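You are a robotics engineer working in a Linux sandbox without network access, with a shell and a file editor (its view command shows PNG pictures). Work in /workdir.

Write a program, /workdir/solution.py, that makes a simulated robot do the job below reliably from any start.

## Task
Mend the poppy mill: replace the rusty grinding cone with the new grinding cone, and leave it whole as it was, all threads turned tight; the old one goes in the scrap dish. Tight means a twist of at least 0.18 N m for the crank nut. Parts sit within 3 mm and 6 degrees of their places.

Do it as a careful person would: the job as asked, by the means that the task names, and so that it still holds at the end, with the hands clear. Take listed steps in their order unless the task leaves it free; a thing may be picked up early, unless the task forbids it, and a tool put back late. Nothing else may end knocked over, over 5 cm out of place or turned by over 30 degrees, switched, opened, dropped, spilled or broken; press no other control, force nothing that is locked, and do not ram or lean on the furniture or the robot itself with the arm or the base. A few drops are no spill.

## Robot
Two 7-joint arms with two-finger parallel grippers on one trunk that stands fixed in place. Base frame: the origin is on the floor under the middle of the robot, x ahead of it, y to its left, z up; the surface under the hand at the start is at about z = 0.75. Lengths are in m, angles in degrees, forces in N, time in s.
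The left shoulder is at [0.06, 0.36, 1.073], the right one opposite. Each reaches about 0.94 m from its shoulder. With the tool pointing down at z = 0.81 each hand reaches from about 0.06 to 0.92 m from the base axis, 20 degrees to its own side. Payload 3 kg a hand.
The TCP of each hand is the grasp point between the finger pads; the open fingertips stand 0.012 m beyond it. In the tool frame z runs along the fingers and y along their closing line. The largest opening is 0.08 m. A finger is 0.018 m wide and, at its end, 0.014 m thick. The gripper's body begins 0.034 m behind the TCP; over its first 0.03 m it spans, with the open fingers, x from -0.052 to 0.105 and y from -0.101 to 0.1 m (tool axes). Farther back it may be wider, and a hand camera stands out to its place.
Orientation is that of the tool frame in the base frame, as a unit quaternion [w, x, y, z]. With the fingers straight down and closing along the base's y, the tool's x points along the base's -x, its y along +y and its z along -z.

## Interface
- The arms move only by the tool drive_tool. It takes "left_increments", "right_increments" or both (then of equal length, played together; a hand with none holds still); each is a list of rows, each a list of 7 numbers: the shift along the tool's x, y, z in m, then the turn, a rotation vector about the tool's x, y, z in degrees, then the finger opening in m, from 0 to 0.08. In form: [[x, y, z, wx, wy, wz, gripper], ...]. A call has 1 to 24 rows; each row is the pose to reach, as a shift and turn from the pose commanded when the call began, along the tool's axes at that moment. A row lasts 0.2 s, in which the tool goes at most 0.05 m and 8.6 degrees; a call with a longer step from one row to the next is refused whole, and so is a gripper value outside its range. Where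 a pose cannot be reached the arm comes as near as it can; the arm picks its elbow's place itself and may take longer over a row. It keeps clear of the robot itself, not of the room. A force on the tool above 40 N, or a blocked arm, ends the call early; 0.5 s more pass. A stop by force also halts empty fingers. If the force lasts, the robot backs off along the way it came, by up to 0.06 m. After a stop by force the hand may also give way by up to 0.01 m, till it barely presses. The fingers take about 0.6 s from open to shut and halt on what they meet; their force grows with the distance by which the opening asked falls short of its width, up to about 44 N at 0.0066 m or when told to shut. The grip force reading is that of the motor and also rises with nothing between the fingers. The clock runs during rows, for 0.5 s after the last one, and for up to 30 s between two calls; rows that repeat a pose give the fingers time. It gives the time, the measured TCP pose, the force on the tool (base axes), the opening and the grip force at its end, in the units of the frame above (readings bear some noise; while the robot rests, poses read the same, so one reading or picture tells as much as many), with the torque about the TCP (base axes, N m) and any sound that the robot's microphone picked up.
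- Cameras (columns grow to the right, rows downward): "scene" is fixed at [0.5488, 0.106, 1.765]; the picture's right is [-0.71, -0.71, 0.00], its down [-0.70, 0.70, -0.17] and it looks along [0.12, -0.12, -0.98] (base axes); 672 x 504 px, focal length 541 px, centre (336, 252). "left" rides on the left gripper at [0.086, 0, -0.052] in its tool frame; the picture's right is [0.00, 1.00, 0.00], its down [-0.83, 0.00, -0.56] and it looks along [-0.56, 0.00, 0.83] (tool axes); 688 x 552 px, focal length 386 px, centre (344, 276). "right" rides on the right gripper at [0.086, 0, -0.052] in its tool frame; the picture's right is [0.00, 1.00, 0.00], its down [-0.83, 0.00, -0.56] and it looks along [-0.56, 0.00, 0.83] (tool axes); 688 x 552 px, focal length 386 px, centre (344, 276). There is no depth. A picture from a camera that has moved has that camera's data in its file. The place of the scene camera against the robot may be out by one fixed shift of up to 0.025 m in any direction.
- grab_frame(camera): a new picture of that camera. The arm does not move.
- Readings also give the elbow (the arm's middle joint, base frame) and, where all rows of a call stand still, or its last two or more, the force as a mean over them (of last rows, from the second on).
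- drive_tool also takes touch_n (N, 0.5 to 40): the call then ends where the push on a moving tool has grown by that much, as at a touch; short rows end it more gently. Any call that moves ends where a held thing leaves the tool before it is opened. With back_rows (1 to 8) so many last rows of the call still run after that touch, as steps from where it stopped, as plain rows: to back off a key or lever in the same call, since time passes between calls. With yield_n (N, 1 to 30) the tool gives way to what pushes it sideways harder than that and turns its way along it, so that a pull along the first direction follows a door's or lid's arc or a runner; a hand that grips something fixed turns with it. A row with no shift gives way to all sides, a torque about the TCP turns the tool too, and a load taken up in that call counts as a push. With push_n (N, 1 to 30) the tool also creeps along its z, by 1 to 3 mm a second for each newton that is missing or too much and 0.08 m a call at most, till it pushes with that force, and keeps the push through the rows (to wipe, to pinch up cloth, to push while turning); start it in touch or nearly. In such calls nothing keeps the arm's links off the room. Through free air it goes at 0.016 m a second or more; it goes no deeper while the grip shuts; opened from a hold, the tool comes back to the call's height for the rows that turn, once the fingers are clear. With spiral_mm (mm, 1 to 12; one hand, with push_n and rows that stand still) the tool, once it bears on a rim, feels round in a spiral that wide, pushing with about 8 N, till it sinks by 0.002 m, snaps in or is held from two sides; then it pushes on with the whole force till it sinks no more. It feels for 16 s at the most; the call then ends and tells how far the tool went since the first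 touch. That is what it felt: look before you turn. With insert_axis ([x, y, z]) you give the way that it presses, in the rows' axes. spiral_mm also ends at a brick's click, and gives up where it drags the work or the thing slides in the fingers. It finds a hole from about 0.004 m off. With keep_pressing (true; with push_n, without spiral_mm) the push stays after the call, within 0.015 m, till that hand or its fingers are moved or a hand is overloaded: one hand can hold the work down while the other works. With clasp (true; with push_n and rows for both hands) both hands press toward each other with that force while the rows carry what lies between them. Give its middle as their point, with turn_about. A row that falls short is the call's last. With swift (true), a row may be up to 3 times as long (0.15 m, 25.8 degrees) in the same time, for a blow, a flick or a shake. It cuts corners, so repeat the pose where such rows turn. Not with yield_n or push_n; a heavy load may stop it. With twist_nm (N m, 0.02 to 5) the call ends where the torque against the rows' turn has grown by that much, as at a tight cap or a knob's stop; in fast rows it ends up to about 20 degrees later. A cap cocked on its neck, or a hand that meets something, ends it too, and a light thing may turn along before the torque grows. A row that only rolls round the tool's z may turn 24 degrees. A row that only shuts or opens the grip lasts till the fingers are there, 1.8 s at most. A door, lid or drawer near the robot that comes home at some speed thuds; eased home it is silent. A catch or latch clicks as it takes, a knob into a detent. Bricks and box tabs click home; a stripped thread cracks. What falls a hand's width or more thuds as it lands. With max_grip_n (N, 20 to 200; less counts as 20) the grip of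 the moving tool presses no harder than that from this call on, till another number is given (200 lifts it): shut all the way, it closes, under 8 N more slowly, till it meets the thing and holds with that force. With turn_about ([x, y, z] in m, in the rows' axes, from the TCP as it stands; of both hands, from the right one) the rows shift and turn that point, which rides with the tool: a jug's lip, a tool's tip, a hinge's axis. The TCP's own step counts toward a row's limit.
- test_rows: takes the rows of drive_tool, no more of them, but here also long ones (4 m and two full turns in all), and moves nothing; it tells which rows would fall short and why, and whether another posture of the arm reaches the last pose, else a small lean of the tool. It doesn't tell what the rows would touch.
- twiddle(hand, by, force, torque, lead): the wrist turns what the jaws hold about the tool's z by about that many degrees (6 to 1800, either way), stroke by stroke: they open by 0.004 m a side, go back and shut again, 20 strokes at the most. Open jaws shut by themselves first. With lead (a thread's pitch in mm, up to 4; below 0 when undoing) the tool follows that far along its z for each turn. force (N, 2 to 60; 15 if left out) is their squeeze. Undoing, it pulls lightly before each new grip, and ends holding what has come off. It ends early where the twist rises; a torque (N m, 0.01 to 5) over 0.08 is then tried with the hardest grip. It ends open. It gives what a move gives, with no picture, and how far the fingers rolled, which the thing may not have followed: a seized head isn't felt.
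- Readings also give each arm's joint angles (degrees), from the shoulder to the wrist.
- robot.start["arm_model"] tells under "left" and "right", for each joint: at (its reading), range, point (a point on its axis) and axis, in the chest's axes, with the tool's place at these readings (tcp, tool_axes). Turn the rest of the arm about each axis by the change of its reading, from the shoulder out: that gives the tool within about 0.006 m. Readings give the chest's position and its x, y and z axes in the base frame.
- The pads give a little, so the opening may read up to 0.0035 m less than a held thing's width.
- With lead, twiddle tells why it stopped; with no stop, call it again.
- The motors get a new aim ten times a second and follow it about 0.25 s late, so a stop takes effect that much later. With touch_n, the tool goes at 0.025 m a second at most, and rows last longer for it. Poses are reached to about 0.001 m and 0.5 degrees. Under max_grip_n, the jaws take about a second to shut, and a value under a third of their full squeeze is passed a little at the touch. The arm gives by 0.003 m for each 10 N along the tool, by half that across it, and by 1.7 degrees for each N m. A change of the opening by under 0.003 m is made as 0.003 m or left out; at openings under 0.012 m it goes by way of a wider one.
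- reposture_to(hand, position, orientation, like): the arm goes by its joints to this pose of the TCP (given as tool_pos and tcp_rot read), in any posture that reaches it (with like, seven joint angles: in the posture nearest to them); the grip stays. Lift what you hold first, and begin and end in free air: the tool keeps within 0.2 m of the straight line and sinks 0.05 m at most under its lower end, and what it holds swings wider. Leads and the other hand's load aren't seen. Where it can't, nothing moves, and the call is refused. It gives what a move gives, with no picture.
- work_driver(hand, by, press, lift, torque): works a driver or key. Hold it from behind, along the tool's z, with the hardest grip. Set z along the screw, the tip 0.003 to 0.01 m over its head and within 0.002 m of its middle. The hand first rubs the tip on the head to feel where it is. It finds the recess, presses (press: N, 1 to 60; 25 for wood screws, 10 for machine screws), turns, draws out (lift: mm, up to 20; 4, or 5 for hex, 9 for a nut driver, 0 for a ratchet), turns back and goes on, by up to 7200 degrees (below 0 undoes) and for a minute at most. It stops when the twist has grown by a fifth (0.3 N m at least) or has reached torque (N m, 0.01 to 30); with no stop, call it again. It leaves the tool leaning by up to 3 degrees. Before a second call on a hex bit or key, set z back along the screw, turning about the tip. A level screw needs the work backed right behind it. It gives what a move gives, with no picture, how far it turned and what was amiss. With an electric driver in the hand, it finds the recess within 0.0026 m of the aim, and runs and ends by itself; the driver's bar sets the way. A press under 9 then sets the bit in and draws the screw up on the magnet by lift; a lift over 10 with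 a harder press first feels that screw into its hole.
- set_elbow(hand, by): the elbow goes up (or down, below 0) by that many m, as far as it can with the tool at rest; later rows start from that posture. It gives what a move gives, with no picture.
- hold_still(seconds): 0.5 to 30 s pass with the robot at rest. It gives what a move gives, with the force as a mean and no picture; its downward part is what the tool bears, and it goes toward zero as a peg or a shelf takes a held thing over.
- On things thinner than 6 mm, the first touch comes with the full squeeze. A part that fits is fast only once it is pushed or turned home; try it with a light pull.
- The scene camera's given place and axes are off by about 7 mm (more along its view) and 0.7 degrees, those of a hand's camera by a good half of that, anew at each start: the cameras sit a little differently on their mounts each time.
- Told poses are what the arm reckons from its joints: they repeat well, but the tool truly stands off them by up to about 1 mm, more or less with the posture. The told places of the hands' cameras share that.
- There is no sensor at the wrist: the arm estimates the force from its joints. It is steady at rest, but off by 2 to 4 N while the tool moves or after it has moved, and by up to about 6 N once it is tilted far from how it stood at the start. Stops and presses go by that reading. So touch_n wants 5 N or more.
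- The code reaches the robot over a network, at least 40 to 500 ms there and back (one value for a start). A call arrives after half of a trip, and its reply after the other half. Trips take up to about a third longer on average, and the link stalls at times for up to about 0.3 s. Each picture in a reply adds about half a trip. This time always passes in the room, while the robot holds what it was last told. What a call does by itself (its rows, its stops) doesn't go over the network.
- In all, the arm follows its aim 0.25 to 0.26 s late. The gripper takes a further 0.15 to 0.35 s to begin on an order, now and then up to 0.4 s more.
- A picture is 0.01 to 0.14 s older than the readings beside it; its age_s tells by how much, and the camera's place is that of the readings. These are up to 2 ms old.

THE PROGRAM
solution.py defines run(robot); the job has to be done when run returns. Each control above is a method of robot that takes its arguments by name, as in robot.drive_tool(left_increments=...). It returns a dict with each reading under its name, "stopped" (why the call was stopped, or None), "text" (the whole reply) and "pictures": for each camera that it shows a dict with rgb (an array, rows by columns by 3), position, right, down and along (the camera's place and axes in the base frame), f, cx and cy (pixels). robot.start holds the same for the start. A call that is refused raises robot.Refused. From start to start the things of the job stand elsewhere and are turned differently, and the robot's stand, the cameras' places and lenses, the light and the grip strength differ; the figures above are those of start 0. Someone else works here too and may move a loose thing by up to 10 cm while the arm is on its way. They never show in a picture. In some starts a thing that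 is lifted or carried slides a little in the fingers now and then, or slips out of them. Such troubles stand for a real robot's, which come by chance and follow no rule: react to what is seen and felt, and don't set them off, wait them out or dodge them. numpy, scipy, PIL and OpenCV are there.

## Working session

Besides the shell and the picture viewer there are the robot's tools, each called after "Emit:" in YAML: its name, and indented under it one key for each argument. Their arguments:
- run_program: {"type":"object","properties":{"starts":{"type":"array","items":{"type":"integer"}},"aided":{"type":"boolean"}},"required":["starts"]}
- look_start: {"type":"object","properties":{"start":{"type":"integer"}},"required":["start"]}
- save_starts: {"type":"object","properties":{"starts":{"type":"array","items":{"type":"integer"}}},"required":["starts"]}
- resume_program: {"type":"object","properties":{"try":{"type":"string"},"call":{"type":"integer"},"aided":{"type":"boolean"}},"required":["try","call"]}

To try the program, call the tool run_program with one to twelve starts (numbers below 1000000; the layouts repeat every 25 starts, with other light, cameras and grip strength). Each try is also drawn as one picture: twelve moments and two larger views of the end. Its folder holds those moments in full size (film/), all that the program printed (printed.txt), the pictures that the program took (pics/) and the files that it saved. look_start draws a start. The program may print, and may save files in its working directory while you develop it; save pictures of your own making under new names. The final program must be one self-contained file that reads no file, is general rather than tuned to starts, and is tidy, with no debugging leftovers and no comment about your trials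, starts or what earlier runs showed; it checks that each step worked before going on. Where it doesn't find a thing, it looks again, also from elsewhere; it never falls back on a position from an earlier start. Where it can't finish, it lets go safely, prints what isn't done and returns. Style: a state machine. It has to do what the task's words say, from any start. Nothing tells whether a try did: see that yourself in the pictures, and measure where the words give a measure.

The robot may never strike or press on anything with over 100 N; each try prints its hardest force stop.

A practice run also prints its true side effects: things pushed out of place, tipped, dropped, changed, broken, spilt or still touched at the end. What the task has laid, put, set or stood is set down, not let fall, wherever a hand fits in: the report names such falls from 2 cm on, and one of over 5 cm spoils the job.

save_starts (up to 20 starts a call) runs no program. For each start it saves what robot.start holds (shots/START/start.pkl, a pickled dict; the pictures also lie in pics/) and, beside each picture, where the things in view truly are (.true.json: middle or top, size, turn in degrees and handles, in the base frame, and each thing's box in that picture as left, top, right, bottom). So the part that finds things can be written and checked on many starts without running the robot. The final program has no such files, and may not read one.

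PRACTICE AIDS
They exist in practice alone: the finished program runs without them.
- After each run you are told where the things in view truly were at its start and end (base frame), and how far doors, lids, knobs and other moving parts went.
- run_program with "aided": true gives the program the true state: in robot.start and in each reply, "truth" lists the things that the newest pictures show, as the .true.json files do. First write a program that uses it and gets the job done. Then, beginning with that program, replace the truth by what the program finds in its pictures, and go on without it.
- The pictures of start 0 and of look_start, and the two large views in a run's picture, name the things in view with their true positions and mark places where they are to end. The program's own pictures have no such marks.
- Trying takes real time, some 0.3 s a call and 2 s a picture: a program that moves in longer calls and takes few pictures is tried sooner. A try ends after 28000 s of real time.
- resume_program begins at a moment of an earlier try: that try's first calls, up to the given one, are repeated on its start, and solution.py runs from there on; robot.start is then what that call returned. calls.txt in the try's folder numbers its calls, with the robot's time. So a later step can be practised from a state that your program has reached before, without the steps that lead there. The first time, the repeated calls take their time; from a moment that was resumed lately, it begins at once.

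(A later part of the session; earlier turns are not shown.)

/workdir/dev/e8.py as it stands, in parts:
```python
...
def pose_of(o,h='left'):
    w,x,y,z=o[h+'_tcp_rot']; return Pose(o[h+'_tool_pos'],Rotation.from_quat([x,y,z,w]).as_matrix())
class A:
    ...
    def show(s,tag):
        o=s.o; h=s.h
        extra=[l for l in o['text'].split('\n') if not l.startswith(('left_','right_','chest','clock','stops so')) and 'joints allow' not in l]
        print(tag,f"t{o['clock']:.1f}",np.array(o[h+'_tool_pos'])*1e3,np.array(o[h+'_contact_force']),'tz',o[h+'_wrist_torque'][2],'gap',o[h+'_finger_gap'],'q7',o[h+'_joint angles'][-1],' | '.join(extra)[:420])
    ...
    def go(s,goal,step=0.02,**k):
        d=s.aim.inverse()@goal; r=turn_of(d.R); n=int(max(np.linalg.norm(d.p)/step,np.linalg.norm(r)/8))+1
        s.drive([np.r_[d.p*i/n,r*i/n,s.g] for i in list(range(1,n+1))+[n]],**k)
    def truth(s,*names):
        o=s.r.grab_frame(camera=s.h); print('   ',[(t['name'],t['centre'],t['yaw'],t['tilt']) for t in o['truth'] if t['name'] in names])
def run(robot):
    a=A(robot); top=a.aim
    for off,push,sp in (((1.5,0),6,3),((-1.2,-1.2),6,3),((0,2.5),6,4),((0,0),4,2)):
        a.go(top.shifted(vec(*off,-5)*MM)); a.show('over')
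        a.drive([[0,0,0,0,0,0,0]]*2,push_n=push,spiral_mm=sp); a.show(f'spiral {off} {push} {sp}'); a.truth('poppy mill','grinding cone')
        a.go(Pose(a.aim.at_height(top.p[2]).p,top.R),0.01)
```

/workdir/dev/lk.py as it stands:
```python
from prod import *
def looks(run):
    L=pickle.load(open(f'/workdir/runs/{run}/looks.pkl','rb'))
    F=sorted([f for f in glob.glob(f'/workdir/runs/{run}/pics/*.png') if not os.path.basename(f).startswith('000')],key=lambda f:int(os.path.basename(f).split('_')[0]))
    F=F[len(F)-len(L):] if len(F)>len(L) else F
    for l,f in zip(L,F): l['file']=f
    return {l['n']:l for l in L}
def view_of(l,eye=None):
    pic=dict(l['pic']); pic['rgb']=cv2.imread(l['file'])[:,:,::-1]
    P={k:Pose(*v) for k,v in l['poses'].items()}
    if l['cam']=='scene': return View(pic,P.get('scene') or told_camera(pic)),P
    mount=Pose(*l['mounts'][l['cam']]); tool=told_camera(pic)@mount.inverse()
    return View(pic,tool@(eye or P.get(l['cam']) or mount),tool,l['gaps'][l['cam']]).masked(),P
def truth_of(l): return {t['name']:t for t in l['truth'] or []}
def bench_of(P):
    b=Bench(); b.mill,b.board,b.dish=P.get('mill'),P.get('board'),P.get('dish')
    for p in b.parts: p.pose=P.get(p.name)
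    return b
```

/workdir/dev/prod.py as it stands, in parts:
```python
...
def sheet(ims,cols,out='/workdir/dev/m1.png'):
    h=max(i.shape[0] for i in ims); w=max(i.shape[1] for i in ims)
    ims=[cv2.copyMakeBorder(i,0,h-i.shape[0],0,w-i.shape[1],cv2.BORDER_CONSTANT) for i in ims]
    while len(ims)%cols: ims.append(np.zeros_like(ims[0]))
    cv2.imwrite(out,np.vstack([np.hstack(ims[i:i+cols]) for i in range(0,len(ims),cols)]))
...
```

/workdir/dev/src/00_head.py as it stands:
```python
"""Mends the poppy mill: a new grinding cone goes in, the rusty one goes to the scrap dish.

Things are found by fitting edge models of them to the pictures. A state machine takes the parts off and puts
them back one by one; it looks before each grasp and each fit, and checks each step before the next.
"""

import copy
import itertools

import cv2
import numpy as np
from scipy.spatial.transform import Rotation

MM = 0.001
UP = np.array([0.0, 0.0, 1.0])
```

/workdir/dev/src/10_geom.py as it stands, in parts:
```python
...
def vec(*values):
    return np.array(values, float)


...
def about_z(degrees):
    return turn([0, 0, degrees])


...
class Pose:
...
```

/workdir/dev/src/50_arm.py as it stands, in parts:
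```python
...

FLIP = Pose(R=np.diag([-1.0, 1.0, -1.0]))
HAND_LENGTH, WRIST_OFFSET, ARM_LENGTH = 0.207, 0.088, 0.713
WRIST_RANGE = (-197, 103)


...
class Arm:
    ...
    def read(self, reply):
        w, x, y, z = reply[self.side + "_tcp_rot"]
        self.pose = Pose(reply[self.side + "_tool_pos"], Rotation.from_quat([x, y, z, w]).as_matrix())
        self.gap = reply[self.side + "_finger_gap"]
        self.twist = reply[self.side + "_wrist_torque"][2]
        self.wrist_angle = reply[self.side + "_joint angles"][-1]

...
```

Emit:
resume_program:
  try: "011_start18"
  call: 114
  aided: true

```text
start 18: the program ran to its end; ended at 265 s after 16 calls; force stops 0; side effects: pm cone is still touched; picture: runs/012_start18/film.png
truly, at the start (base frame, m): grinding cone middle [0.615, -0.159, 0.779], turned -23.0 degrees; bearing bridge middle [0.765, 0.02, 0.871], turned -90.0 degrees; mill crank middle [0.765, -0.022, 0.897], turned -90.0 degrees; crank nut middle [0.765, 0.02, 0.898], turned -90.0 degrees; rusty grinding cone middle [0.765, 0.02, 0.844], turned -90.0 degrees; dish top [0.71, 0.225, 0.766], turned -90.0 degrees; scrap dish middle [0.71, 0.225, 0.771], turned -90.0 degrees
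truly, at the end (base frame, m): grinding cone middle [0.763, 0.023, 0.932], turned 12.0 degrees; bearing bridge middle [0.533, -0.018, 0.754], turned -45.0 degrees; mill crank middle [0.533, 0.122, 0.771], turned 0.0 degrees; crank nut middle [0.573, 0.042, 0.758], turned 17.0 degrees; poppy mill middle [0.763, 0.023, 0.832], turned -89.0 degrees; mill work board middle [0.795, 0.02, 0.756], turned -90.0 degrees; scrap dish middle [0.71, 0.225, 0.771], turned -90.0 degrees; mill leaflet middle [1.082, -0.004, 0.883], turned -91.0 degrees
over t221.4 [764.   22.  943.8] [-0.3 -0.8 -1.2] tz 0.12 gap 0.0174 q7 -28.2 
spiral (1.5, 0) 6 3 t225.9 [763.7  23.7 927.5] [-0.7 -0.4  0.3] tz 0.01 gap 0.0174 q7 -28.2 the left tool went since the first touch: [-0.0003, 0.0015, -0.0131] | stopped in row 2 (left hand): it sank and bears again, or is held from two sides; the commanded pose is now the measured one
    [('grinding cone', [0.764, 0.024, 0.911], -2.0, 0), ('poppy mill', [0.763, 0.023, 0.832], -89.0, 0)]
over t228.3 [762.   20.8 943.3] [ 0.   0.5 -1.4] tz 0.01 gap 0.0174 q7 -28.0 
spiral (-1.2, -1.2) 6 3 t233.0 [763.8  22.8 927.3] [-0.2  0.   0.2] tz 0.03 gap 0.0174 q7 -28.1 the left tool went since the first touch: [0.0016, 0.002, -0.0131] | stopped in row 2 (left hand): it sank and bears again, or is held from two sides; the commanded pose is now the measured one
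    [('grinding cone', [0.764, 0.023, 0.911], -2.0, 0), ('poppy mill', [0.763, 0.023, 0.832], -89.0, 0)]
over t235.4 [762.3  24.4 943.9] [-0.9 -1.4 -2. ] tz 0.04 gap 0.0174 q7 -28.2 
spiral (0, 2.5) 6 4 t246.5 [762.1  23.6 867.9] [-0.1 -1.2  1. ] tz -0.02 gap 0.0171 q7 -27.6 the left tool went since the first touch: [-0.0015, 0.0002, 0.0] | stopped in row 2 (left hand): it sank and bears again, or is held from two sides; the commanded pose is now the measured one
    [('grinding cone', [0.763, 0.023, 0.851], 3.0, 1), ('poppy mill', [0.763, 0.023, 0.832], -89.0, 0)]
over t250.1 [762.   22.  943.3] [-0.4 -0.9 -0.6] tz -0.05 gap 0.0171 q7 -27.9 
spiral (0, 0) 4 2 t262.0 [762.6  23.7 867.9] [ 0.2 -0.7 -0.1] tz 0.1 gap 0.0165 q7 -28.0 the left tool went since the first touch: [-0.0002, 0.0011, -0.045] | stopped in row 2 (left hand): it sank and bears again, or is held from two sides; the commanded pose is now the measured one
    [('grinding cone', [0.763, 0.023, 0.851], 12.0, 1), ('poppy mill', [0.763, 0.023, 0.832], -89.0, 0)]
```

```bash
cd /workdir/runs/011_start18; awk -F'[][ ]' '$2>=236' log.txt | sed -e 's/stopped in row \([0-9]*\) (left hand): the force on the tool changed by as much as was asked.*/STOP\1/' -e 's/stopped in row \([0-9]*\) (left hand): the torque.*/TWIST\1/' -e 's/ gf[0-9.]* q7/ q7/' -e 's/\[ *-\?0\. *-\?0\. *-\?0\. *\] //' | grep -E "STATE|touch_n': 7|TW|recognise_on|twist|END" | cut -c1-190 | head -90
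```

```text
[240 374]    l 15r [-0.2 -0.2 44.5] g0 {'touch_n': 7} -> [762.8  22.5 902.4] f[ 0.1 -0.4  0.4] tz0.01 gap21.8 q7 -58.4 STOP10
[241 375]    l 8r [-0.1 -0.1 23.4] g0 {'touch_n': 7} -> [762.8  22.5 902.4] f[-0.2 -0.5  0.7] tz0.03 gap21.8 q7 -58.4 STOP3
[246 382]    l 15r [-0.2 -0.2 44.5] g0 {'touch_n': 7} -> [763.2  23.2 880.3] f[-0.4  1.1  3.2] tz0.1 gap21.8 q7 -58.1  
[249 385]   recognise_on_spindle bearing bridge q0.91 [762.7  21.7 866. ] y-89.5 t0.4 ERR [-0.3 -1.3 -0.5] true [763.  23. 871.] y-89.0 t0 col[52.1 32.5  7.1] (0.1s)
[249 385] STATE pick crank
[256 396] STATE lift crank
[258 397] STATE fit crank
[264 405]    l 12r [ 0.1 -0.2 35.5] g0 {'touch_n': 7} -> [763.3  21.9 915.3] f[-0.8  0.1 -0.9] tz0.0 gap21.6 q7 -58.3 STOP6
[265 408]    l 10r [ 0.1 -0.1 28. ] g0 {'touch_n': 7} -> [762.8  22.6 902.2] f[ 0.5  0.3 -1.1] tz-0.03 gap21.6 q7 -58.2 STOP8
[266 409]    l 5r [ 0.1 -0.1 14.9] g0 {'touch_n': 7} -> [762.8  22.3 889.8] f[0.  1.6 2.6] tz-0.07 gap21.6 q7 -58.2  
[269 412]   recognise_on_spindle crank q0.92 [762.5  21.6 875.5] y-89.6 t0.8 ERR [ 0.1 -0.7 -0.3] true [763. -19. 897.] y-90.0 t0 col[46.9 39.4 28.2] (0.3s)
[269 412] STATE pick crank nut
[275 422] STATE lift crank nut
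[277 423] STATE fit crank nut
[283 432]    l 5r [ 0.1  0.  13.5] g0 {'touch_n': 7} -> [763.7  20.9 916.2] f[-0.1 -0.6  0.6] tz0.18 gap27.4 q7 -39.6 STOP5
[284 433]    l 3r [0.  0.  6.9] g0 {'touch_n': 7} -> [763.8  20.8 916.2] f[ 0.1 -0.2  0. ] tz0.18 gap27.4 q7 -39.6 STOP3
[289 438]    l 5r [ 0.1  0.1 13.5] g0 {'touch_n': 7} -> [763.3  22.5 911.6] f[-0.3 -0.8  0.4] tz0.1 gap27.4 q7 -40.1 STOP5
[292 440]   recognise_on_spindle crank nut q0.73 [762.6  21.5 897.1] y-89.7 t0.5 ERR [-0.4 -1.5 -0.9] true [763.  23. 906.] y22.0 t0 col[10.9  9.4  7.5] (0.1s)
[292 440] STATE screw crank nut
[305 484]    l 12r [0.  0.  0.9] [  0.    0.  266.5] g0 {'twist_nm': 0.25} -> [764.3  22.5 906.3] f[ 7.3 -1.4 -0.7] tz0.01 gap27.2 q7 -156.3  
[307 493]    l 12r [0.  0.  0.9] [  0.    0.  266.4] g0 {'twist_nm': 0.25} -> [763.3  22.7 905.2] f[ 7.8 -0.1  0.6] tz-0.1 gap27.4 q7 -156.5  
[309 507]    l 23r [0.  0.  0.9] [  0.   0. 266.] g0 {'twist_nm': 0.25} -> [763.8  22.4 904.2] f[ 6.7 -1.4 -0.5] tz0.15 gap27.4 q7 -155.9  
[311 520]    l 23r [0.  0.  0.9] [  0.    0.  266.1] g0 {'twist_nm': 0.25} -> [763.4  22.6 903.7] f[ 5.7 -1.5 -0.3] tz0.04 gap27.0 q7 -156.4  
[313 527]    l 23r [0.  0.  0.9] [  0.    0.  266.4] g0 {'twist_nm': 0.25} -> [761.3  22.1 903.4] f[ 0.6 -1.1 -0.6] tz0.13 gap26.9 q7 38.9 TWIST7
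[313 527] STATE tighten crank nut
[315 528]    TW lag 0.09 twist 0.15 nut (-24.0, 0.898)
[317 529]    TW lag 0.29 twist 0.13 nut (-28.0, 0.898)
[319 530]    TW lag 0.17 twist 0.07 nut (-32.0, 0.898)
[321 531]    TW lag 0.16 twist 0.08 nut (-36.0, 0.898)
[323 532]    TW lag 0.26 twist -0.03 nut (-40.0, 0.898)
[325 532]    TW lag 0.35 twist 0.02 nut (-44.0, 0.898)
[327 533]    TW lag 0.21 twist 0.06 nut (-48.0, 0.898)
[329 534]    TW lag 0.27 twist 0.13 nut (-52.0, 0.898)
[331 535]    TW lag 0.07 twist 0.06 nut (-56.0, 0.898)
[333 536]    TW lag 0.20 twist 0.07 nut (-60.0, 0.898)
[335 538]    TW lag 0.20 twist 0.13 nut (-60.0, 0.898)
[336 541]    TW lag 0.30 twist -0.06
[337 542]    l 23r [0. 0. 1.] [  0.    0.  274.2] g0 {'twist_nm': 0.25} -> [762.4  22.4 903.4] f[ 1.6 -1.8  0.3] tz0.23 gap26.1 q7 81.1 TWIST4
[337 542]    TW lag 0.00 twist 0.23
[337 542] STATE tighten crank nut
[339 543]    TW lag 0.72 twist 0.48 nut (-98.0, 0.898)
[341 544]    TW lag 0.77 twist 0.6 nut (-102.0, 0.898)
[343 545]    TW lag -0.26 twist 0.05 nut (-102.0, 0.898)
[344 546]    TW lag -0.26 twist 0.03
[344 546] STATE inspect crank nut
[346 551] END crank nut [762.5  21.6 890. ] y-89.7 t0.0
[346 551] END crank [762.5  21.6 875.5] y-89.6 t0.8
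[346 551] END bearing bridge [762.7  21.7 866. ] y-89.5 t0.4
[346 551] END rusty grinding cone [703.3 232.7 771.2] y-89.6 t0.2
[346 551] END new grinding cone [762.5  21.6 820.3] y-89.7 t0.5
```

```bash
cd /workdir/dev; python - <<'E'
from lk import *
for run in('011_start18','011_start0'):
    L=looks(run); ns=sorted(L)
    for n in ns[-17:]:
        T=truth_of(L[n]); print(n,L[n]['state'],[(k[:10],T[k]['centre'],T[k]['yaw']) for k in('crank nut','mill crank','grinding cone') if k in T])
E
grep -E "^\[(29[2-9]|30[0-9]|31[0-3]) " ../runs/011_start18/log.txt | cut -c1-170
```

```text
281 fit [('crank nut', [0.762, 0.022, 0.918], 22.0), ('mill crank', [0.763, -0.019, 0.897], -90.0), ('grinding c', [0.763, 0.023, 0.844], -2.0)]
287 fit [('crank nut', [0.762, 0.021, 0.917], 22.0), ('mill crank', [0.763, -0.019, 0.897], -90.0), ('grinding c', [0.763, 0.023, 0.844], -2.0)]
292 fit [('crank nut', [0.763, 0.023, 0.906], 22.0), ('mill crank', [0.763, -0.019, 0.897], -90.0), ('grinding c', [0.763, 0.023, 0.844], -2.0)]
315 tighten [('crank nut', [0.763, 0.023, 0.898], -24.0), ('mill crank', [0.724, 0.009, 0.897], -161.0), ('grinding c', [0.762, 0.023, 0.844], -2.0)]
317 tighten [('crank nut', [0.763, 0.023, 0.898], -28.0), ('mill crank', [0.724, 0.009, 0.897], -161.0), ('grinding c', [0.762, 0.023, 0.844], -2.0)]
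319 tighten [('crank nut', [0.763, 0.023, 0.898], -32.0), ('mill crank', [0.724, 0.009, 0.897], -161.0), ('grinding c', [0.762, 0.023, 0.844], -2.0)]
321 tighten [('crank nut', [0.763, 0.023, 0.898], -36.0), ('mill crank', [0.724, 0.009, 0.897], -161.0), ('grinding c', [0.762, 0.023, 0.844], -2.0)]
323 tighten [('crank nut', [0.763, 0.023, 0.898], -40.0), ('mill crank', [0.724, 0.009, 0.897], -161.0), ('grinding c', [0.762, 0.023, 0.844], -2.0)]
325 tighten [('crank nut', [0.763, 0.023, 0.898], -44.0), ('mill crank', [0.724, 0.009, 0.897], -161.0), ('grinding c', [0.762, 0.023, 0.844], -2.0)]
327 tighten [('crank nut', [0.763, 0.023, 0.898], -48.0), ('mill crank', [0.724, 0.009, 0.897], -161.0), ('grinding c', [0.762, 0.023, 0.844], -2.0)]
329 tighten [('crank nut', [0.763, 0.023, 0.898], -52.0), ('mill crank', [0.724, 0.009, 0.897], -161.0), ('grinding c', [0.762, 0.023, 0.844], -2.0)]
331 tighten [('crank nut', [0.763, 0.023, 0.898], -56.0), ('mill crank', [0.724, 0.009, 0.897], -162.0), ('grinding c', [0.762, 0.023, 0.844], -2.0)]
333 tighten [('crank nut', [0.763, 0.023, 0.898], -60.0), ('mill crank', [0.724, 0.009, 0.897], -161.0), ('grinding c', [0.762, 0.023, 0.844], -2.0)]
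335 tighten [('crank nut', [0.763, 0.023, 0.898], -60.0), ('mill crank', [0.724, 0.009, 0.897], -161.0), ('grinding c', [0.762, 0.023, 0.844], -2.0)]
339 tighten [('crank nut', [0.763, 0.023, 0.898], -98.0), ('mill crank', [0.724, 0.009, 0.897], -161.0), ('grinding c', [0.762, 0.023, 0.844], -2.0)]
341 tighten [('crank nut', [0.763, 0.023, 0.898], -102.0), ('mill crank', [0.724, 0.009, 0.897], -161.0), ('grinding c', [0.762, 0.023, 0.844], -2.0)]
343 tighten [('crank nut', [0.763, 0.023, 0.898], -102.0), ('mill crank', [0.724, 0.009, 0.897], -161.0), ('grinding c', [0.762, 0.023, 0.844], -2.0)]
206 tighten [('crank nut', [0.765, 0.02, 0.899], -87.0), ('mill crank', [0.765, -0.021, 0.897], -90.0), ('grinding c', [0.765, 0.02, 0.844], 147.0)]
208 tighten [('crank nut', [0.765, 0.02, 0.899], -91.0), ('mill crank', [0.765, -0.021, 0.897], -90.0), ('grinding c', [0.765, 0.02, 0.844], 147.0)]
210 tighten [('crank nut', [0.765, 0.02, 0.899], -92.0), ('mill crank', [0.765, -0.021, 0.897], -90.0), ('grinding c', [0.765, 0.02, 0.844], 147.0)]
214 tighten [('crank nut', [0.765, 0.02, 0.899], 124.0), ('mill crank', [0.765, -0.021, 0.897], -90.0), ('grinding c', [0.765, 0.02, 0.844], 147.0)]
216 tighten [('crank nut', [0.765, 0.02, 0.899], 120.0), ('mill crank', [0.765, -0.021, 0.897], -90.0), ('grinding c', [0.765, 0.02, 0.844], 147.0)]
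218 tighten [('crank nut', [0.765, 0.02, 0.899], 116.0), ('mill crank', [0.765, -0.021, 0.897], -90.0), ('grinding c', [0.765, 0.02, 0.844], 147.0)]
220 tighten [('crank nut', [0.765, 0.02, 0.899], 112.0), ('mill crank', [0.765, -0.021, 0.897], -90.0), ('grinding c', [0.765, 0.02, 0.844], 147.0)]
222 tighten [('crank nut', [0.765, 0.02, 0.899], 108.0), ('mill crank', [0.765, -0.021, 0.897], -90.0), ('grinding c', [0.765, 0.02, 0.844], 147.0)]
224 tighten [('crank nut', [0.765, 0.02, 0.899], 104.0), ('mill crank', [0.765, -0.021, 0.897], -90.0), ('grinding c', [0.765, 0.02, 0.844], 147.0)]
226 tighten [('crank nut', [0.765, 0.02, 0.899], 100.0), ('mill crank', [0.765, -0.021, 0.897], -90.0), ('grinding c', [0.765, 0.02, 0.844], 147.0)]
228 tighten [('crank nut', [0.765, 0.02, 0.899], 96.0), ('mill crank', [0.765, -0.021, 0.897], -90.0), ('grinding c', [0.765, 0.02, 0.844], 147.0)]
230 tighten [('crank nut', [0.765, 0.02, 0.899], 92.0), ('mill crank', [0.765, -0.021, 0.897], -90.0), ('grinding c', [0.765, 0.02, 0.844], 147.0)]
232 tighten [('crank nut', [0.765, 0.02, 0.898], 88.0), ('mill crank', [0.765, -0.021, 0.897], -90.0), ('grinding c', [0.765, 0.02, 0.844], 147.0)]
234 tighten [('crank nut', [0.765, 0.02, 0.898], 88.0), ('mill crank', [0.765, -0.021, 0.897], -90.0), ('grinding c', [0.765, 0.02, 0.844], 147.0)]
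238 tighten [('crank nut', [0.765, 0.02, 0.898], -91.0), ('mill crank', [0.765, -0.021, 0.897], -90.0), ('grinding c', [0.765, 0.02, 0.844], 147.0)]
240 tighten [('crank nut', [0.765, 0.02, 0.898], -95.0), ('mill crank', [0.765, -0.021, 0.897], -90.0), ('grinding c', [0.765, 0.02, 0.844], 147.0)]
242 tighten [('crank nut', [0.765, 0.02, 0.898], -95.0), ('mill crank', [0.765, -0.021, 0.897], -90.0), ('grinding c', [0.765, 0.02, 0.844], 147.0)]
[292 440]   recognise_on_spindle crank nut q0.73 [762.6  21.5 897.1] y-89.7 t0.5 ERR [-0.4 -1.5 -0.9] true [763.  23. 906.] y22.0 t0 col[10.9  9.4  7.5] (0.1s)
[292 440] STATE screw crank nut
[293 442]    l 1r [ 0.8 -0.9 15.5] [-0.2  0.5  0. ] g40  -> [761.5  21.4 941.3] f[-0.2 -0.9  0.6] tz0.07 gap40.3 gf0.0 q7 -39.6  
[294 444]    l 8r [ 0.  0. 30.] [ 0. -0.  0.] g40 {'touch_n': 10} -> [761.8  22.  911.1] f[-0.4 -0.2 -1.1] tz0.0 gap40.3 gf0.2 q7 -39.5  
[295 447]    l 10r [0. 0. 0.] [   0.     0.  -149.5] g0  -> [762.8  21.3 911.1] f[ 3.7 -2.  -0.4] tz0.05 gap26.6 gf28.8 q7 102.1  
[296 448]    l 1r [0.  0.  0.8] [0. 0. 0.] g0  -> [762.9  21.3 911.2] f[ 3.6 -1.8 -0.2] tz0.02 gap26.6 gf28.1 q7 102.0  
[297 451]    l 12r [0.  0.  0.9] [  0.   0. 272.] g0  -> [764.6  22.7 910.2] f[ 6.6 -0.3 -0.3] tz0.01 gap26.6 gf29.1 q7 -156.6  
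[298 456]    l 15r [0. 0. 0.] [   0.     0.  -266.6] g0  -> [762.7  21.5 910. ] f[ 3.8 -1.7 -0.4] tz-0.02 gap26.9 gf29.2 q7 96.4  
[299 459]    l 12r [0.  0.  0.9] [  0.    0.  266.4] g0  -> [764.4  22.6 909. ] f[ 7.8 -1.4 -0.3] tz0.12 gap26.7 gf29.2 q7 -156.7  
[300 464]    l 15r [0. 0. 0.] [   0.     0.  -266.7] g0  -> [762.5  21.5 908.4] f[ 2.1 -0.2 -0.8] tz0.06 gap26.9 gf29.5 q7 96.6  
[301 467]    l 12r [0.  0.  0.9] [  0.    0.  266.6] g0  -> [764.3  22.5 907.4] f[ 6.1 -1.5 -0.3] tz0.02 gap27.0 gf29.1 q7 -156.7  
[302 472]    l 15r [0. 0. 0.] [   0.     0.  -266.7] g0  -> [762.6  21.4 907.9] f[ 3.4 -2.5 -0.1] tz-0.02 gap27.0 gf28.7 q7 96.4  
[303 475]    l 12r [0.  0.  0.9] [  0.    0.  266.4] g0  -> [764.4  22.4 907.2] f[10.5 -3.9  0.2] tz0.09 gap27.0 gf28.9 q7 -156.5  
[304 480]    l 15r [0. 0. 0.] [   0.     0.  -266.5] g0  -> [762.3  21.2 907.2] f[ 2.3 -1.7 -0.1] tz0.05 gap27.2 gf28.8 q7 96.5  
[305 484]    l 12r [0.  0.  0.9] [  0.    0.  266.5] g0 {'twist_nm': 0.25} -> [764.3  22.5 906.3] f[ 7.3 -1.4 -0.7] tz0.01 gap27.2 gf29.0 q7 -156.3  
[306 488]    l 15r [0. 0. 0.] [   0.     0.  -266.3] g0  -> [762.6  22.  906.5] f[ 3.1 -0.3  1.1] tz-0.05 gap27.4 gf28.8 q7 96.4  
[307 493]    l 12r [0.  0.  0.9] [  0.    0.  266.4] g0 {'twist_nm': 0.25} -> [763.3  22.7 905.2] f[ 7.8 -0.1  0.6] tz-0.1 gap27.4 gf29.3 q7 -156.5  
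[308 498]    l 15r [0. 0. 0.] [   0.     0.  -266.5] g0  -> [762.2  21.5 905.5] f[ 2.2 -0.6 -0.2] tz-0.06 gap27.4 gf29.4 q7 96.0  
[309 507]    l 23r [0.  0.  0.9] [  0.   0. 266.] g0 {'twist_nm': 0.25} -> [763.8  22.4 904.2] f[ 6.7 -1.4 -0.5] tz0.15 gap27.4 gf28.7 q7 -155.9  
[310 512]    l 15r [0. 0. 0.] [   0.     0.  -265.9] g0  -> [762.4  22.  904.3] f[ 2.4 -1.7 -0.3] tz-0.07 gap27.0 gf29.1 q7 96.1  
[311 520]    l 23r [0.  0.  0.9] [  0.    0.  266.1] g0 {'twist_nm': 0.25} -> [763.4  22.6 903.7] f[ 5.7 -1.5 -0.3] tz0.04 gap27.0 gf29.0 q7 -156.4  
[312 525]    l 15r [0. 0. 0.] [   0.     0.  -266.4] g0  -> [762.3  21.3 903.6] f[ 1.4 -0.8 -0.4] tz-0.07 gap26.9 gf28.6 q7 96.4  
[313 527]    l 23r [0.  0.  0.9] [  0.    0.  266.4] g0 {'twist_nm': 0.25} -> [761.3  22.1 903.4] f[ 0.6 -1.1 -0.6] tz0.13 gap26.9 gf29.5 q7 38.9 stopped in row 7 (left h
[313 527] STATE tighten crank nut
```

```bash
cd /workdir; python - <<'E'
s=open('dev/e8.py').read()
open('dev/elib.py','w').write(s[:s.index('def run(robot)')]+'''
FLIP = Pose(R=np.diag([-1.0, 1.0, -1.0]))
def down(p,yaw): return Pose(p,about_z(yaw))@FLIP
''')
E
cat > dev/e9.py <<'E'
def run(robot):
    T={t['name']:t for t in robot.start['truth']}
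    if 'crank nut' not in T: return print('no nut')
    c=vec(*T['crank nut']['centre']); h='left' if c[1]>-0.01 else 'right'
    a=A(robot,h); a.g=0.04; yaw=np.degrees(np.arctan2(c[1]-(0.36 if h=='left' else -0.36),c[0]-0.06))
    c=c+vec(0.8,0.4,6)*MM
    a.go(down(c+UP*0.05,yaw),0.04); a.go(down(c,yaw),0.01); a.show('at')
    def tw(**k):
        a.o=robot.twiddle(hand=h,**k); a.aim=pose_of(a.o,h); a.show(str(k)); a.truth('crank nut','mill crank','poppy mill')
    tw(by=-720,force=30,torque=1.0,lead=-1.25)
    tw(by=1000,force=20,torque=0.3,lead=1.25)
    tw(by=200,force=20,torque=0.3,lead=1.25)
E
cat dev/src/00_head.py dev/src/10_geom.py dev/elib.py dev/e9.py > solution.py
```

```text
(no output)
```

Emit:
run_program:
  starts: [18,1]
  aided: true

```text
start 18: the program ran to its end; ended at 141 s after 8 calls; force stops 0; side effects: none; picture: runs/013_start18/film.png
truly, at the start (base frame, m): grinding cone middle [0.615, -0.159, 0.779], turned -23.0 degrees; bearing bridge middle [0.765, 0.02, 0.871], turned -90.0 degrees; mill crank middle [0.765, -0.022, 0.897], turned -90.0 degrees; crank nut middle [0.765, 0.02, 0.898], turned -90.0 degrees; rusty grinding cone middle [0.765, 0.02, 0.844], turned -90.0 degrees; dish top [0.71, 0.225, 0.766], turned -90.0 degrees; scrap dish middle [0.71, 0.225, 0.771], turned -90.0 degrees
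truly, at the end (base frame, m): grinding cone middle [0.615, -0.159, 0.779], turned -24.0 degrees; bearing bridge middle [0.765, 0.02, 0.871], turned -90.0 degrees; mill crank middle [0.765, -0.022, 0.897], turned -90.0 degrees; crank nut middle [0.765, 0.02, 0.898], turned -107.0 degrees; rusty grinding cone middle [0.765, 0.02, 0.844], turned -90.0 degrees; poppy mill middle [0.765, 0.02, 0.832], turned -90.0 degrees; mill work board middle [0.795, 0.02, 0.756], turned -90.0 degrees; scrap dish middle [0.71, 0.225, 0.771], turned -90.0 degrees; mill leaflet middle [1.082, -0.004, 0.883], turned -91.0 degrees
at t4.7 [765.8  20.7 904. ] [-0.6 -0.6 -0.9] tz 0.21 gap 0.04 q7 3.0 
{'by': -720, 'force': 30, 'torque': 1.0, 'lead': -1.25} t66.3 [765.6  19.6 906.6] [-0.4 -1.   0.4] tz 0.06 gap 0.0405 q7 2.3 fingers rolled: -720.0 | strokes: 6
    [('mill crank', [0.765, -0.022, 0.897], -90.0, 0), ('crank nut', [0.765, 0.02, 0.9], -92.0, 0), ('poppy mill', [0.765, 0.02, 0.832], -90.0, 0)]
{'by': 1000, 'force': 20, 'torque': 0.3, 'lead': 1.25} t117.6 [764.7  19.6 904. ] [-0.4 -0.8 -0.9] tz 0.02 gap 0.0398 q7 -138.5 fingers rolled: 705.0 | strokes: 6 | stopped: the twist at the wrist rose to the torque asked for
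    [('mill crank', [0.765, -0.022, 0.897], -90.0, 0), ('crank nut', [0.765, 0.02, 0.898], -102.0, 0), ('poppy mill', [0.765, 0.02, 0.832], -90.0, 0)]
{'by': 200, 'force': 20, 'torque': 0.3, 'lead': 1.25} t140.7 [764.8  19.8 904. ] [ 0.4 -0.3 -0.7] tz 0.04 gap 0.0403 q7 -16.9 fingers rolled: 51.0 | strokes: 3 | stopped: the twist at the wrist rose to the torque asked for
    [('mill crank', [0.765, -0.022, 0.897], -90.0, 0), ('crank nut', [0.765, 0.02, 0.898], -107.0, 0), ('poppy mill', [0.765, 0.02, 0.832], -90.0, 0)]

start 1: the program ran to its end; ended at 134 s after 8 calls; force stops 0; side effects: none; picture: runs/013_start1/film.png
truly, at the start (base frame, m): grinding cone middle [0.695, -0.246, 0.784], turned -116.0 degrees; bearing bridge middle [0.765, -0.08, 0.871], turned -90.0 degrees; mill crank middle [0.765, -0.122, 0.897], turned -90.0 degrees; crank nut middle [0.765, -0.08, 0.898], turned -90.0 degrees; rusty grinding cone middle [0.765, -0.08, 0.844], turned -90.0 degrees; dish top [0.71, 0.125, 0.766], turned -90.0 degrees; scrap dish middle [0.71, 0.125, 0.771], turned -90.0 degrees; poppy mill middle [0.765, -0.08, 0.832], turned -90.0 degrees; mill work board middle [0.795, -0.08, 0.756], turned -90.0 degrees
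truly, at the end (base frame, m): grinding cone middle [0.695, -0.246, 0.784], turned -116.0 degrees; bearing bridge middle [0.765, -0.08, 0.871], turned -90.0 degrees; mill crank middle [0.765, -0.122, 0.897], turned -90.0 degrees; crank nut middle [0.765, -0.08, 0.898], turned -103.0 degrees; rusty grinding cone middle [0.765, -0.08, 0.844], turned -90.0 degrees; dish top [0.71, 0.125, 0.766], turned -90.0 degrees; poppy mill middle [0.765, -0.08, 0.832], turned -90.0 degrees; mill work board middle [0.795, -0.08, 0.756], turned -90.0 degrees; scrap dish middle [0.71, 0.125, 0.771], turned -90.0 degrees; mill leaflet middle [1.077, -0.066, 0.883], turned -91.0 degrees
at t4.8 [765.7 -79.7 903.7] [-0.4  1.4  1.9] tz -0.01 gap 0.04 q7 3.6 
{'by': -720, 'force': 30, 'torque': 1.0, 'lead': -1.25} t58.3 [765.1 -80.5 906.5] [-2.8 -0.1  0.5] tz 0.23 gap 0.0395 q7 -167.9 fingers rolled: -720.0 | strokes: 5
    [('mill crank', [0.765, -0.122, 0.897], -90.0, 0), ('crank nut', [0.765, -0.08, 0.9], -90.0, 0), ('poppy mill', [0.765, -0.08, 0.832], -90.0, 0)]
{'by': 1000, 'force': 20, 'torque': 0.3, 'lead': 1.25} t111.1 [765.1 -80.3 902.9] [-1.  -0.6  0.7] tz 0.09 gap 0.0398 q7 -27.6 fingers rolled: 744.0 | strokes: 6 | stopped: the twist at the wrist rose to the torque asked for
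    [('mill crank', [0.765, -0.122, 0.897], -90.0, 0), ('crank nut', [0.765, -0.08, 0.898], -102.0, 0), ('poppy mill', [0.765, -0.08, 0.832], -90.0, 0)]
{'by': 200, 'force': 20, 'torque': 0.3, 'lead': 1.25} t133.3 [764.8 -80.  902.8] [0.4 1.2 0. ] tz 0.17 gap 0.0406 q7 -9.3 fingers rolled: 200.0 | strokes: 3
    [('mill crank', [0.765, -0.122, 0.897], -90.0, 0), ('crank nut', [0.765, -0.08, 0.898], -103.0, 0), ('poppy mill', [0.765, -0.08, 0.832], -90.0, 0)]
```

```bash
cd /workdir/runs/011_start8; grep -n "after_slip" log.txt; for n in $(grep -n "after_slip" log.txt | cut -d: -f1); do sed -n "$((n-5)),$((n+14))p" log.txt | cut -c1-330; echo ----; done; grep -h measure_hold log.txt | cut -c1-100
```

```text
149:[123 262] STATE after_slip new grinding cone
190:[155 316] STATE after_slip bearing bridge
[120 258]    l 3r [ -0.  -0. -20.] [0. 0. 0.] g0  -> [543.6 200.1 808.1] f[ 0.4  0.5 -2. ] tz-0.07 gap17.5 gf39.1 q7 -4.6  
[121 258]   measure_hold new grinding cone q0.92 was [ 0.2  0.5 38.6] now [-0.3 -0.  38.7] t0.2 [544.  200.3 769.6] y0.0 t0.0 ERR [-1.   0.3 -0.4] true [545. 200. 792.] y-112.0 t0 (0.2s)
[121 258] STATE fit new grinding cone
[122 260]    l 4r [  -0.3   -0.2 -145. ] [0. 0. 0.] g0  -> [544.8 199.7 953.3] f[ 0.2  0.8 -2.1] tz-0.17 gap17.5 gf39.3 q7 -10.9  
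[123 262]    l 8r [-274.2   65.3    0.5] [-0.1 -0.1 -0.2] g0  -> [631.6 174.  952.5] f[0.7 0.8 0.2] tz0.02 gap0.0 gf28.2 q7 -8.4 stopped in row 3 (left hand): the held thing left the tool; the commanded pose is now the measured one ['heard: thud']
[123 262] STATE after_slip new grinding cone
[123 262] MISHAP The new grinding cone slipped out of the fingers.
[124 263]    l 1r [ -0.1   0.  -28.3] [0. 0. 0.] g0  -> [631.3 173.9 980.4] f[ 0.5  1.7 -0.7] tz-0.04 gap0.0 gf28.1 q7 -9.0  
[124 263] STATE search new grinding cone
[124 263] STATE search_at new grinding cone [0.6 0.2 0.9]
[125 266]    l 8r [ 12.8 -16.6  92. ] [ -0.    0.1 -52. ] g50  -> [612.1 165.8 889. ] f[1.6 0.9 0. ] tz-0.02 gap49.7 gf0.0 q7 43.9  
[127 269]    l 12r [-17.4  20.7   0. ] [-0. -0. 80.] g50  -> [620.5 191.4 888.6] f[ 1.   0.9 -0.9] tz0.12 gap49.7 gf0.0 q7 -34.0  
[128 269]   spot new grinding cone askew=False q0.91 [566.1 190.3 749.3] y-0.0 t0.5 | q0.65 [651.9 155.1 775.9] y-167.3 t90.8 | q0.63 [654.  156.3 784.2] y-164.1 t105.2 ERR [-0.9 -0.5 -0.7] true [567. 191. 772.] y-92.0 t0 (3.7s)
[128 269] STATE pick new grinding cone
[129 275]    l 3r [ 28.  -46.6  55.5] [  0.3  -0.1 -13. ] g38  -> [566.4 190.7 833.7] f[ 1.5  0.5 -0.2] tz0.02 gap37.4 gf0.0 q7 -18.9  
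[130 275]   recognise new grinding cone q0.90 [566.2 191.1 749.3] y-0.0 t0.3 ERR [-0.7  0.1 -0.7] true [567. 191. 772.] y-92.0 t0 col[63.1 59.7 46.1] (0.1s)
[131 277]    l 1r [0.2 0.5 9.9] [-0.   0.2 -0. ] g38  -> [566.4 191.  823.7] f[1.7 0.3 1.1] tz0.03 gap37.4 gf0.0 q7 -18.2  
[132 279]    l 9r [ 0.  0. 35.] [-0.  0.  0.] g38 {'touch_n': 10} -> [566.  190.7 788.2] f[ 0.4 -0.2 -0.1] tz0.05 gap37.4 gf0.0 q7 -16.5  
[133 281]    l 1r [0. 0. 0.] [0. 0. 0.] g0  -> [566.  190.8 788.2] f[ 0.3 -0.2 -0.1] tz0.01 gap17.5 gf38.3 q7 -16.6  
[133 281] STATE lift new grinding cone
----
[152 312] STATE lift bearing bridge
[153 314]    l 3r [  0.   0. -20.] [-0. -0. -0.] g0  -> [584.2  79.5 782.5] f[ 1.   1.1 -2. ] tz-0.12 gap21.7 gf39.3 q7 -5.1  
[154 314]   measure_hold bearing bridge q0.98 was [ 0.   0.3 13. ] now [-0.3 -0.  13. ] t0.1 [584.4  79.7 769.3] y-44.8 t0.1 ERR [-0.6 -0.3 -1.2] true [585.  80. 775.] y-45.0 t0 (0.2s)
[154 314] STATE fit bearing bridge
[155 316]    l 4r [   0.    0. -145.] [-0. -0. -0.] g0  -> [584.   80.6 884.8] f[ 0.8  1.2 -0.3] tz0.09 gap0.0 gf30.5 q7 -8.9 stopped in row 3 (left hand): the held thing left the tool; the commanded pose is now the measured one 
[155 316] STATE after_slip bearing bridge
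[155 316] MISHAP The bearing bridge slipped out of the fingers.
[156 318]    l 3r [ -0.1  -0.2 -96. ] [-0.  0. -0.] g0  -> [583.8  80.4 980.9] f[ 0.1  0.  -0.1] tz0.07 gap0.0 gf30.5 q7 -12.3  
[156 318] STATE search bearing bridge
[156 318] STATE search_at bearing bridge [0.6 0.1 0.9]
[157 320]    l 9r [ 11.3 -17.4  92. ] [ -0.1  -0.  -56.6] g50  -> [563.7  75.7 888.7] f[ 0.3  0.9 -0.5] tz-0.08 gap50.0 gf0.0 q7 45.8  
[159 324]    l 12r [-17.4  20.7   0. ] [ 0. -0. 80.] g50  -> [576.6 100.  888.8] f[0.5 0.  0.1] tz-0.02 gap50.0 gf0.1 q7 -32.1  
[160 324]   spot bearing bridge askew=False q0.81 [559.4  22.6 759.7] y91.5 t88.4 | q0.74 [585.7  67.5 759.8] y126.5 t91.9 | q0.74 [558.1  48.6 759.9] y95.8 t90.2 ERR [-21.1 -56.3  -1.2] true [585.  79. 761.] y-54.0 t90 (8.1s)
[160 324]   spot bearing bridge askew=True q1.00 [652.1  54.3 773. ] y79.0 t58.8 | q0.99 [632.9 139.3 800.7] y45.0 t59.0 | q0.96 [642.2  53.5 788.1] y68.0 t60.0 ERR [ 71.  -24.7  14.4] true [585.  79. 761.] y-54.0 t90 (39.7s)
[160 324] STATE pick bearing bridge
[160 324] STATE give_up bearing bridge
[161 356]    l 3r [  0.    0.  -93.2] [-0. -0. -0.] g50  -> [575.8  99.9 981.5] f[0.6 1.  0.1] tz0.09 gap50.0 gf0.0 q7 -36.5  
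[162 359]    l 9r [400.  -29.2 -98. ] [ -0.   -0.  -68.1] g50  -> [ 399.1  460.  1079.7] f[ 0.3 -0.2 -1.6] tz0.02 gap50.0 gf0.0 q7 -20.1  
[162 359] END crank nut [624.6 140.2 748.9] y165.5 t0.2
[162 359] END crank [625.1 300.8 748.6] y-90.5 t0.6
----
[32 101]   measure_hold crank nut q0.83 was [ 0.  0. 14.] now [-0.6  0.  13.8] t0.2 [815.1 120.7 912
[35 107]   measure_hold crank nut q0.82 was [-0.6  0.  13.8] now [-0.6 -0.1 13.8] t0.2 [624.2 140.  
[49 131]   measure_hold crank q0.86 was [ 0.2 -0.2 14.5] now [-0.2 -0.1 14.2] t0.4 [814.8 120.1 913.
[52 137]   measure_hold crank q0.88 was [-0.2 -0.1 14.2] now [-0.3 -0.1 14.4] t0.6 [624.4 300.9 773.
[67 162]   measure_hold bearing bridge q0.98 was [ 0.1 -0.4 10.8] now [ 0.  -0.  10.3] t0.4 [815.1 1
[70 167]   measure_hold bearing bridge q0.97 was [ 0.  -0.  10.3] now [ 0.  -0.  10.2] t0.2 [584.8  
[86 196]   measure_hold rusty grinding cone q0.87 was [ 0.8 -0.3 47. ] now [ 0.5 -0.1 47. ] t0.6 [81
[89 201]   measure_hold rusty grinding cone q0.85 was [ 0.5 -0.1 47. ] now [ 0.4 -0.2 47.2] t0.7 [76
[103 226]   measure_hold new grinding cone q0.90 was [-0.   0.  38.7] now [ 0.6 -0.1 38.3] t0.3 [785
[106 231]   measure_hold new grinding cone q0.89 was [ 0.6 -0.1 38.3] now [ 0.7 -0.  38.2] t0.3 [545
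[121 258]   measure_hold new grinding cone q0.92 was [ 0.2  0.5 38.6] now [-0.3 -0.  38.7] t0.2 [544
[135 282]   measure_hold new grinding cone q0.93 was [-0.1  0.5 38.9] now [-0.3  0.  38.8] t0.1 [566
[139 288]   measure_hold new grinding cone q0.91 was [-0.3  0.  38.8] now [-0.2  0.1 38.7] t0.3 [814
[154 314]   measure_hold bearing bridge q0.98 was [ 0.   0.3 13. ] now [-0.3 -0.  13. ] t0.1 [584.4 
```

```bash
cd /workdir; tail -22 runs/011_start1/log.txt | cut -c1-200 | head -12; cd dev; python - <<'E'
from lk import *
L=looks('011_start1'); ns=sorted(L); L8=looks('011_start8')
sheet([cv2.imread(L[n]['file']) for n in ns[-2:]]+[cv2.imread(L8[n]['file']) for n in (158,160)],2)
E
```

```text
  File "solution.py", line 1405, in lift
    self.check_hold()
    ~~~~~~~~~~~~~~~^^
  File "solution.py", line 1200, in check_hold
    quality, hold = measure_hold(view, arm.part, arm.hold)
                    ~~~~~~~~~~~~^^^^^^^^^^^^^^^^^^^^^^^^^^
  File "solution.py", line 1615, in g
    t = _tm.process_time(); r = f(*a, **k); _log(' ', name, show(r, *a), f'({_tm.process_time()-t:.1f}s)'); return r
                                ~^^^^^^^^^
  File "solution.py", line 1023, in measure_hold
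    scores = sweep(view, part.shape, view.tool @ swung, slides @ view.tool.R.T, 1.0)
  File "solution.py", line 410, in sweep
```

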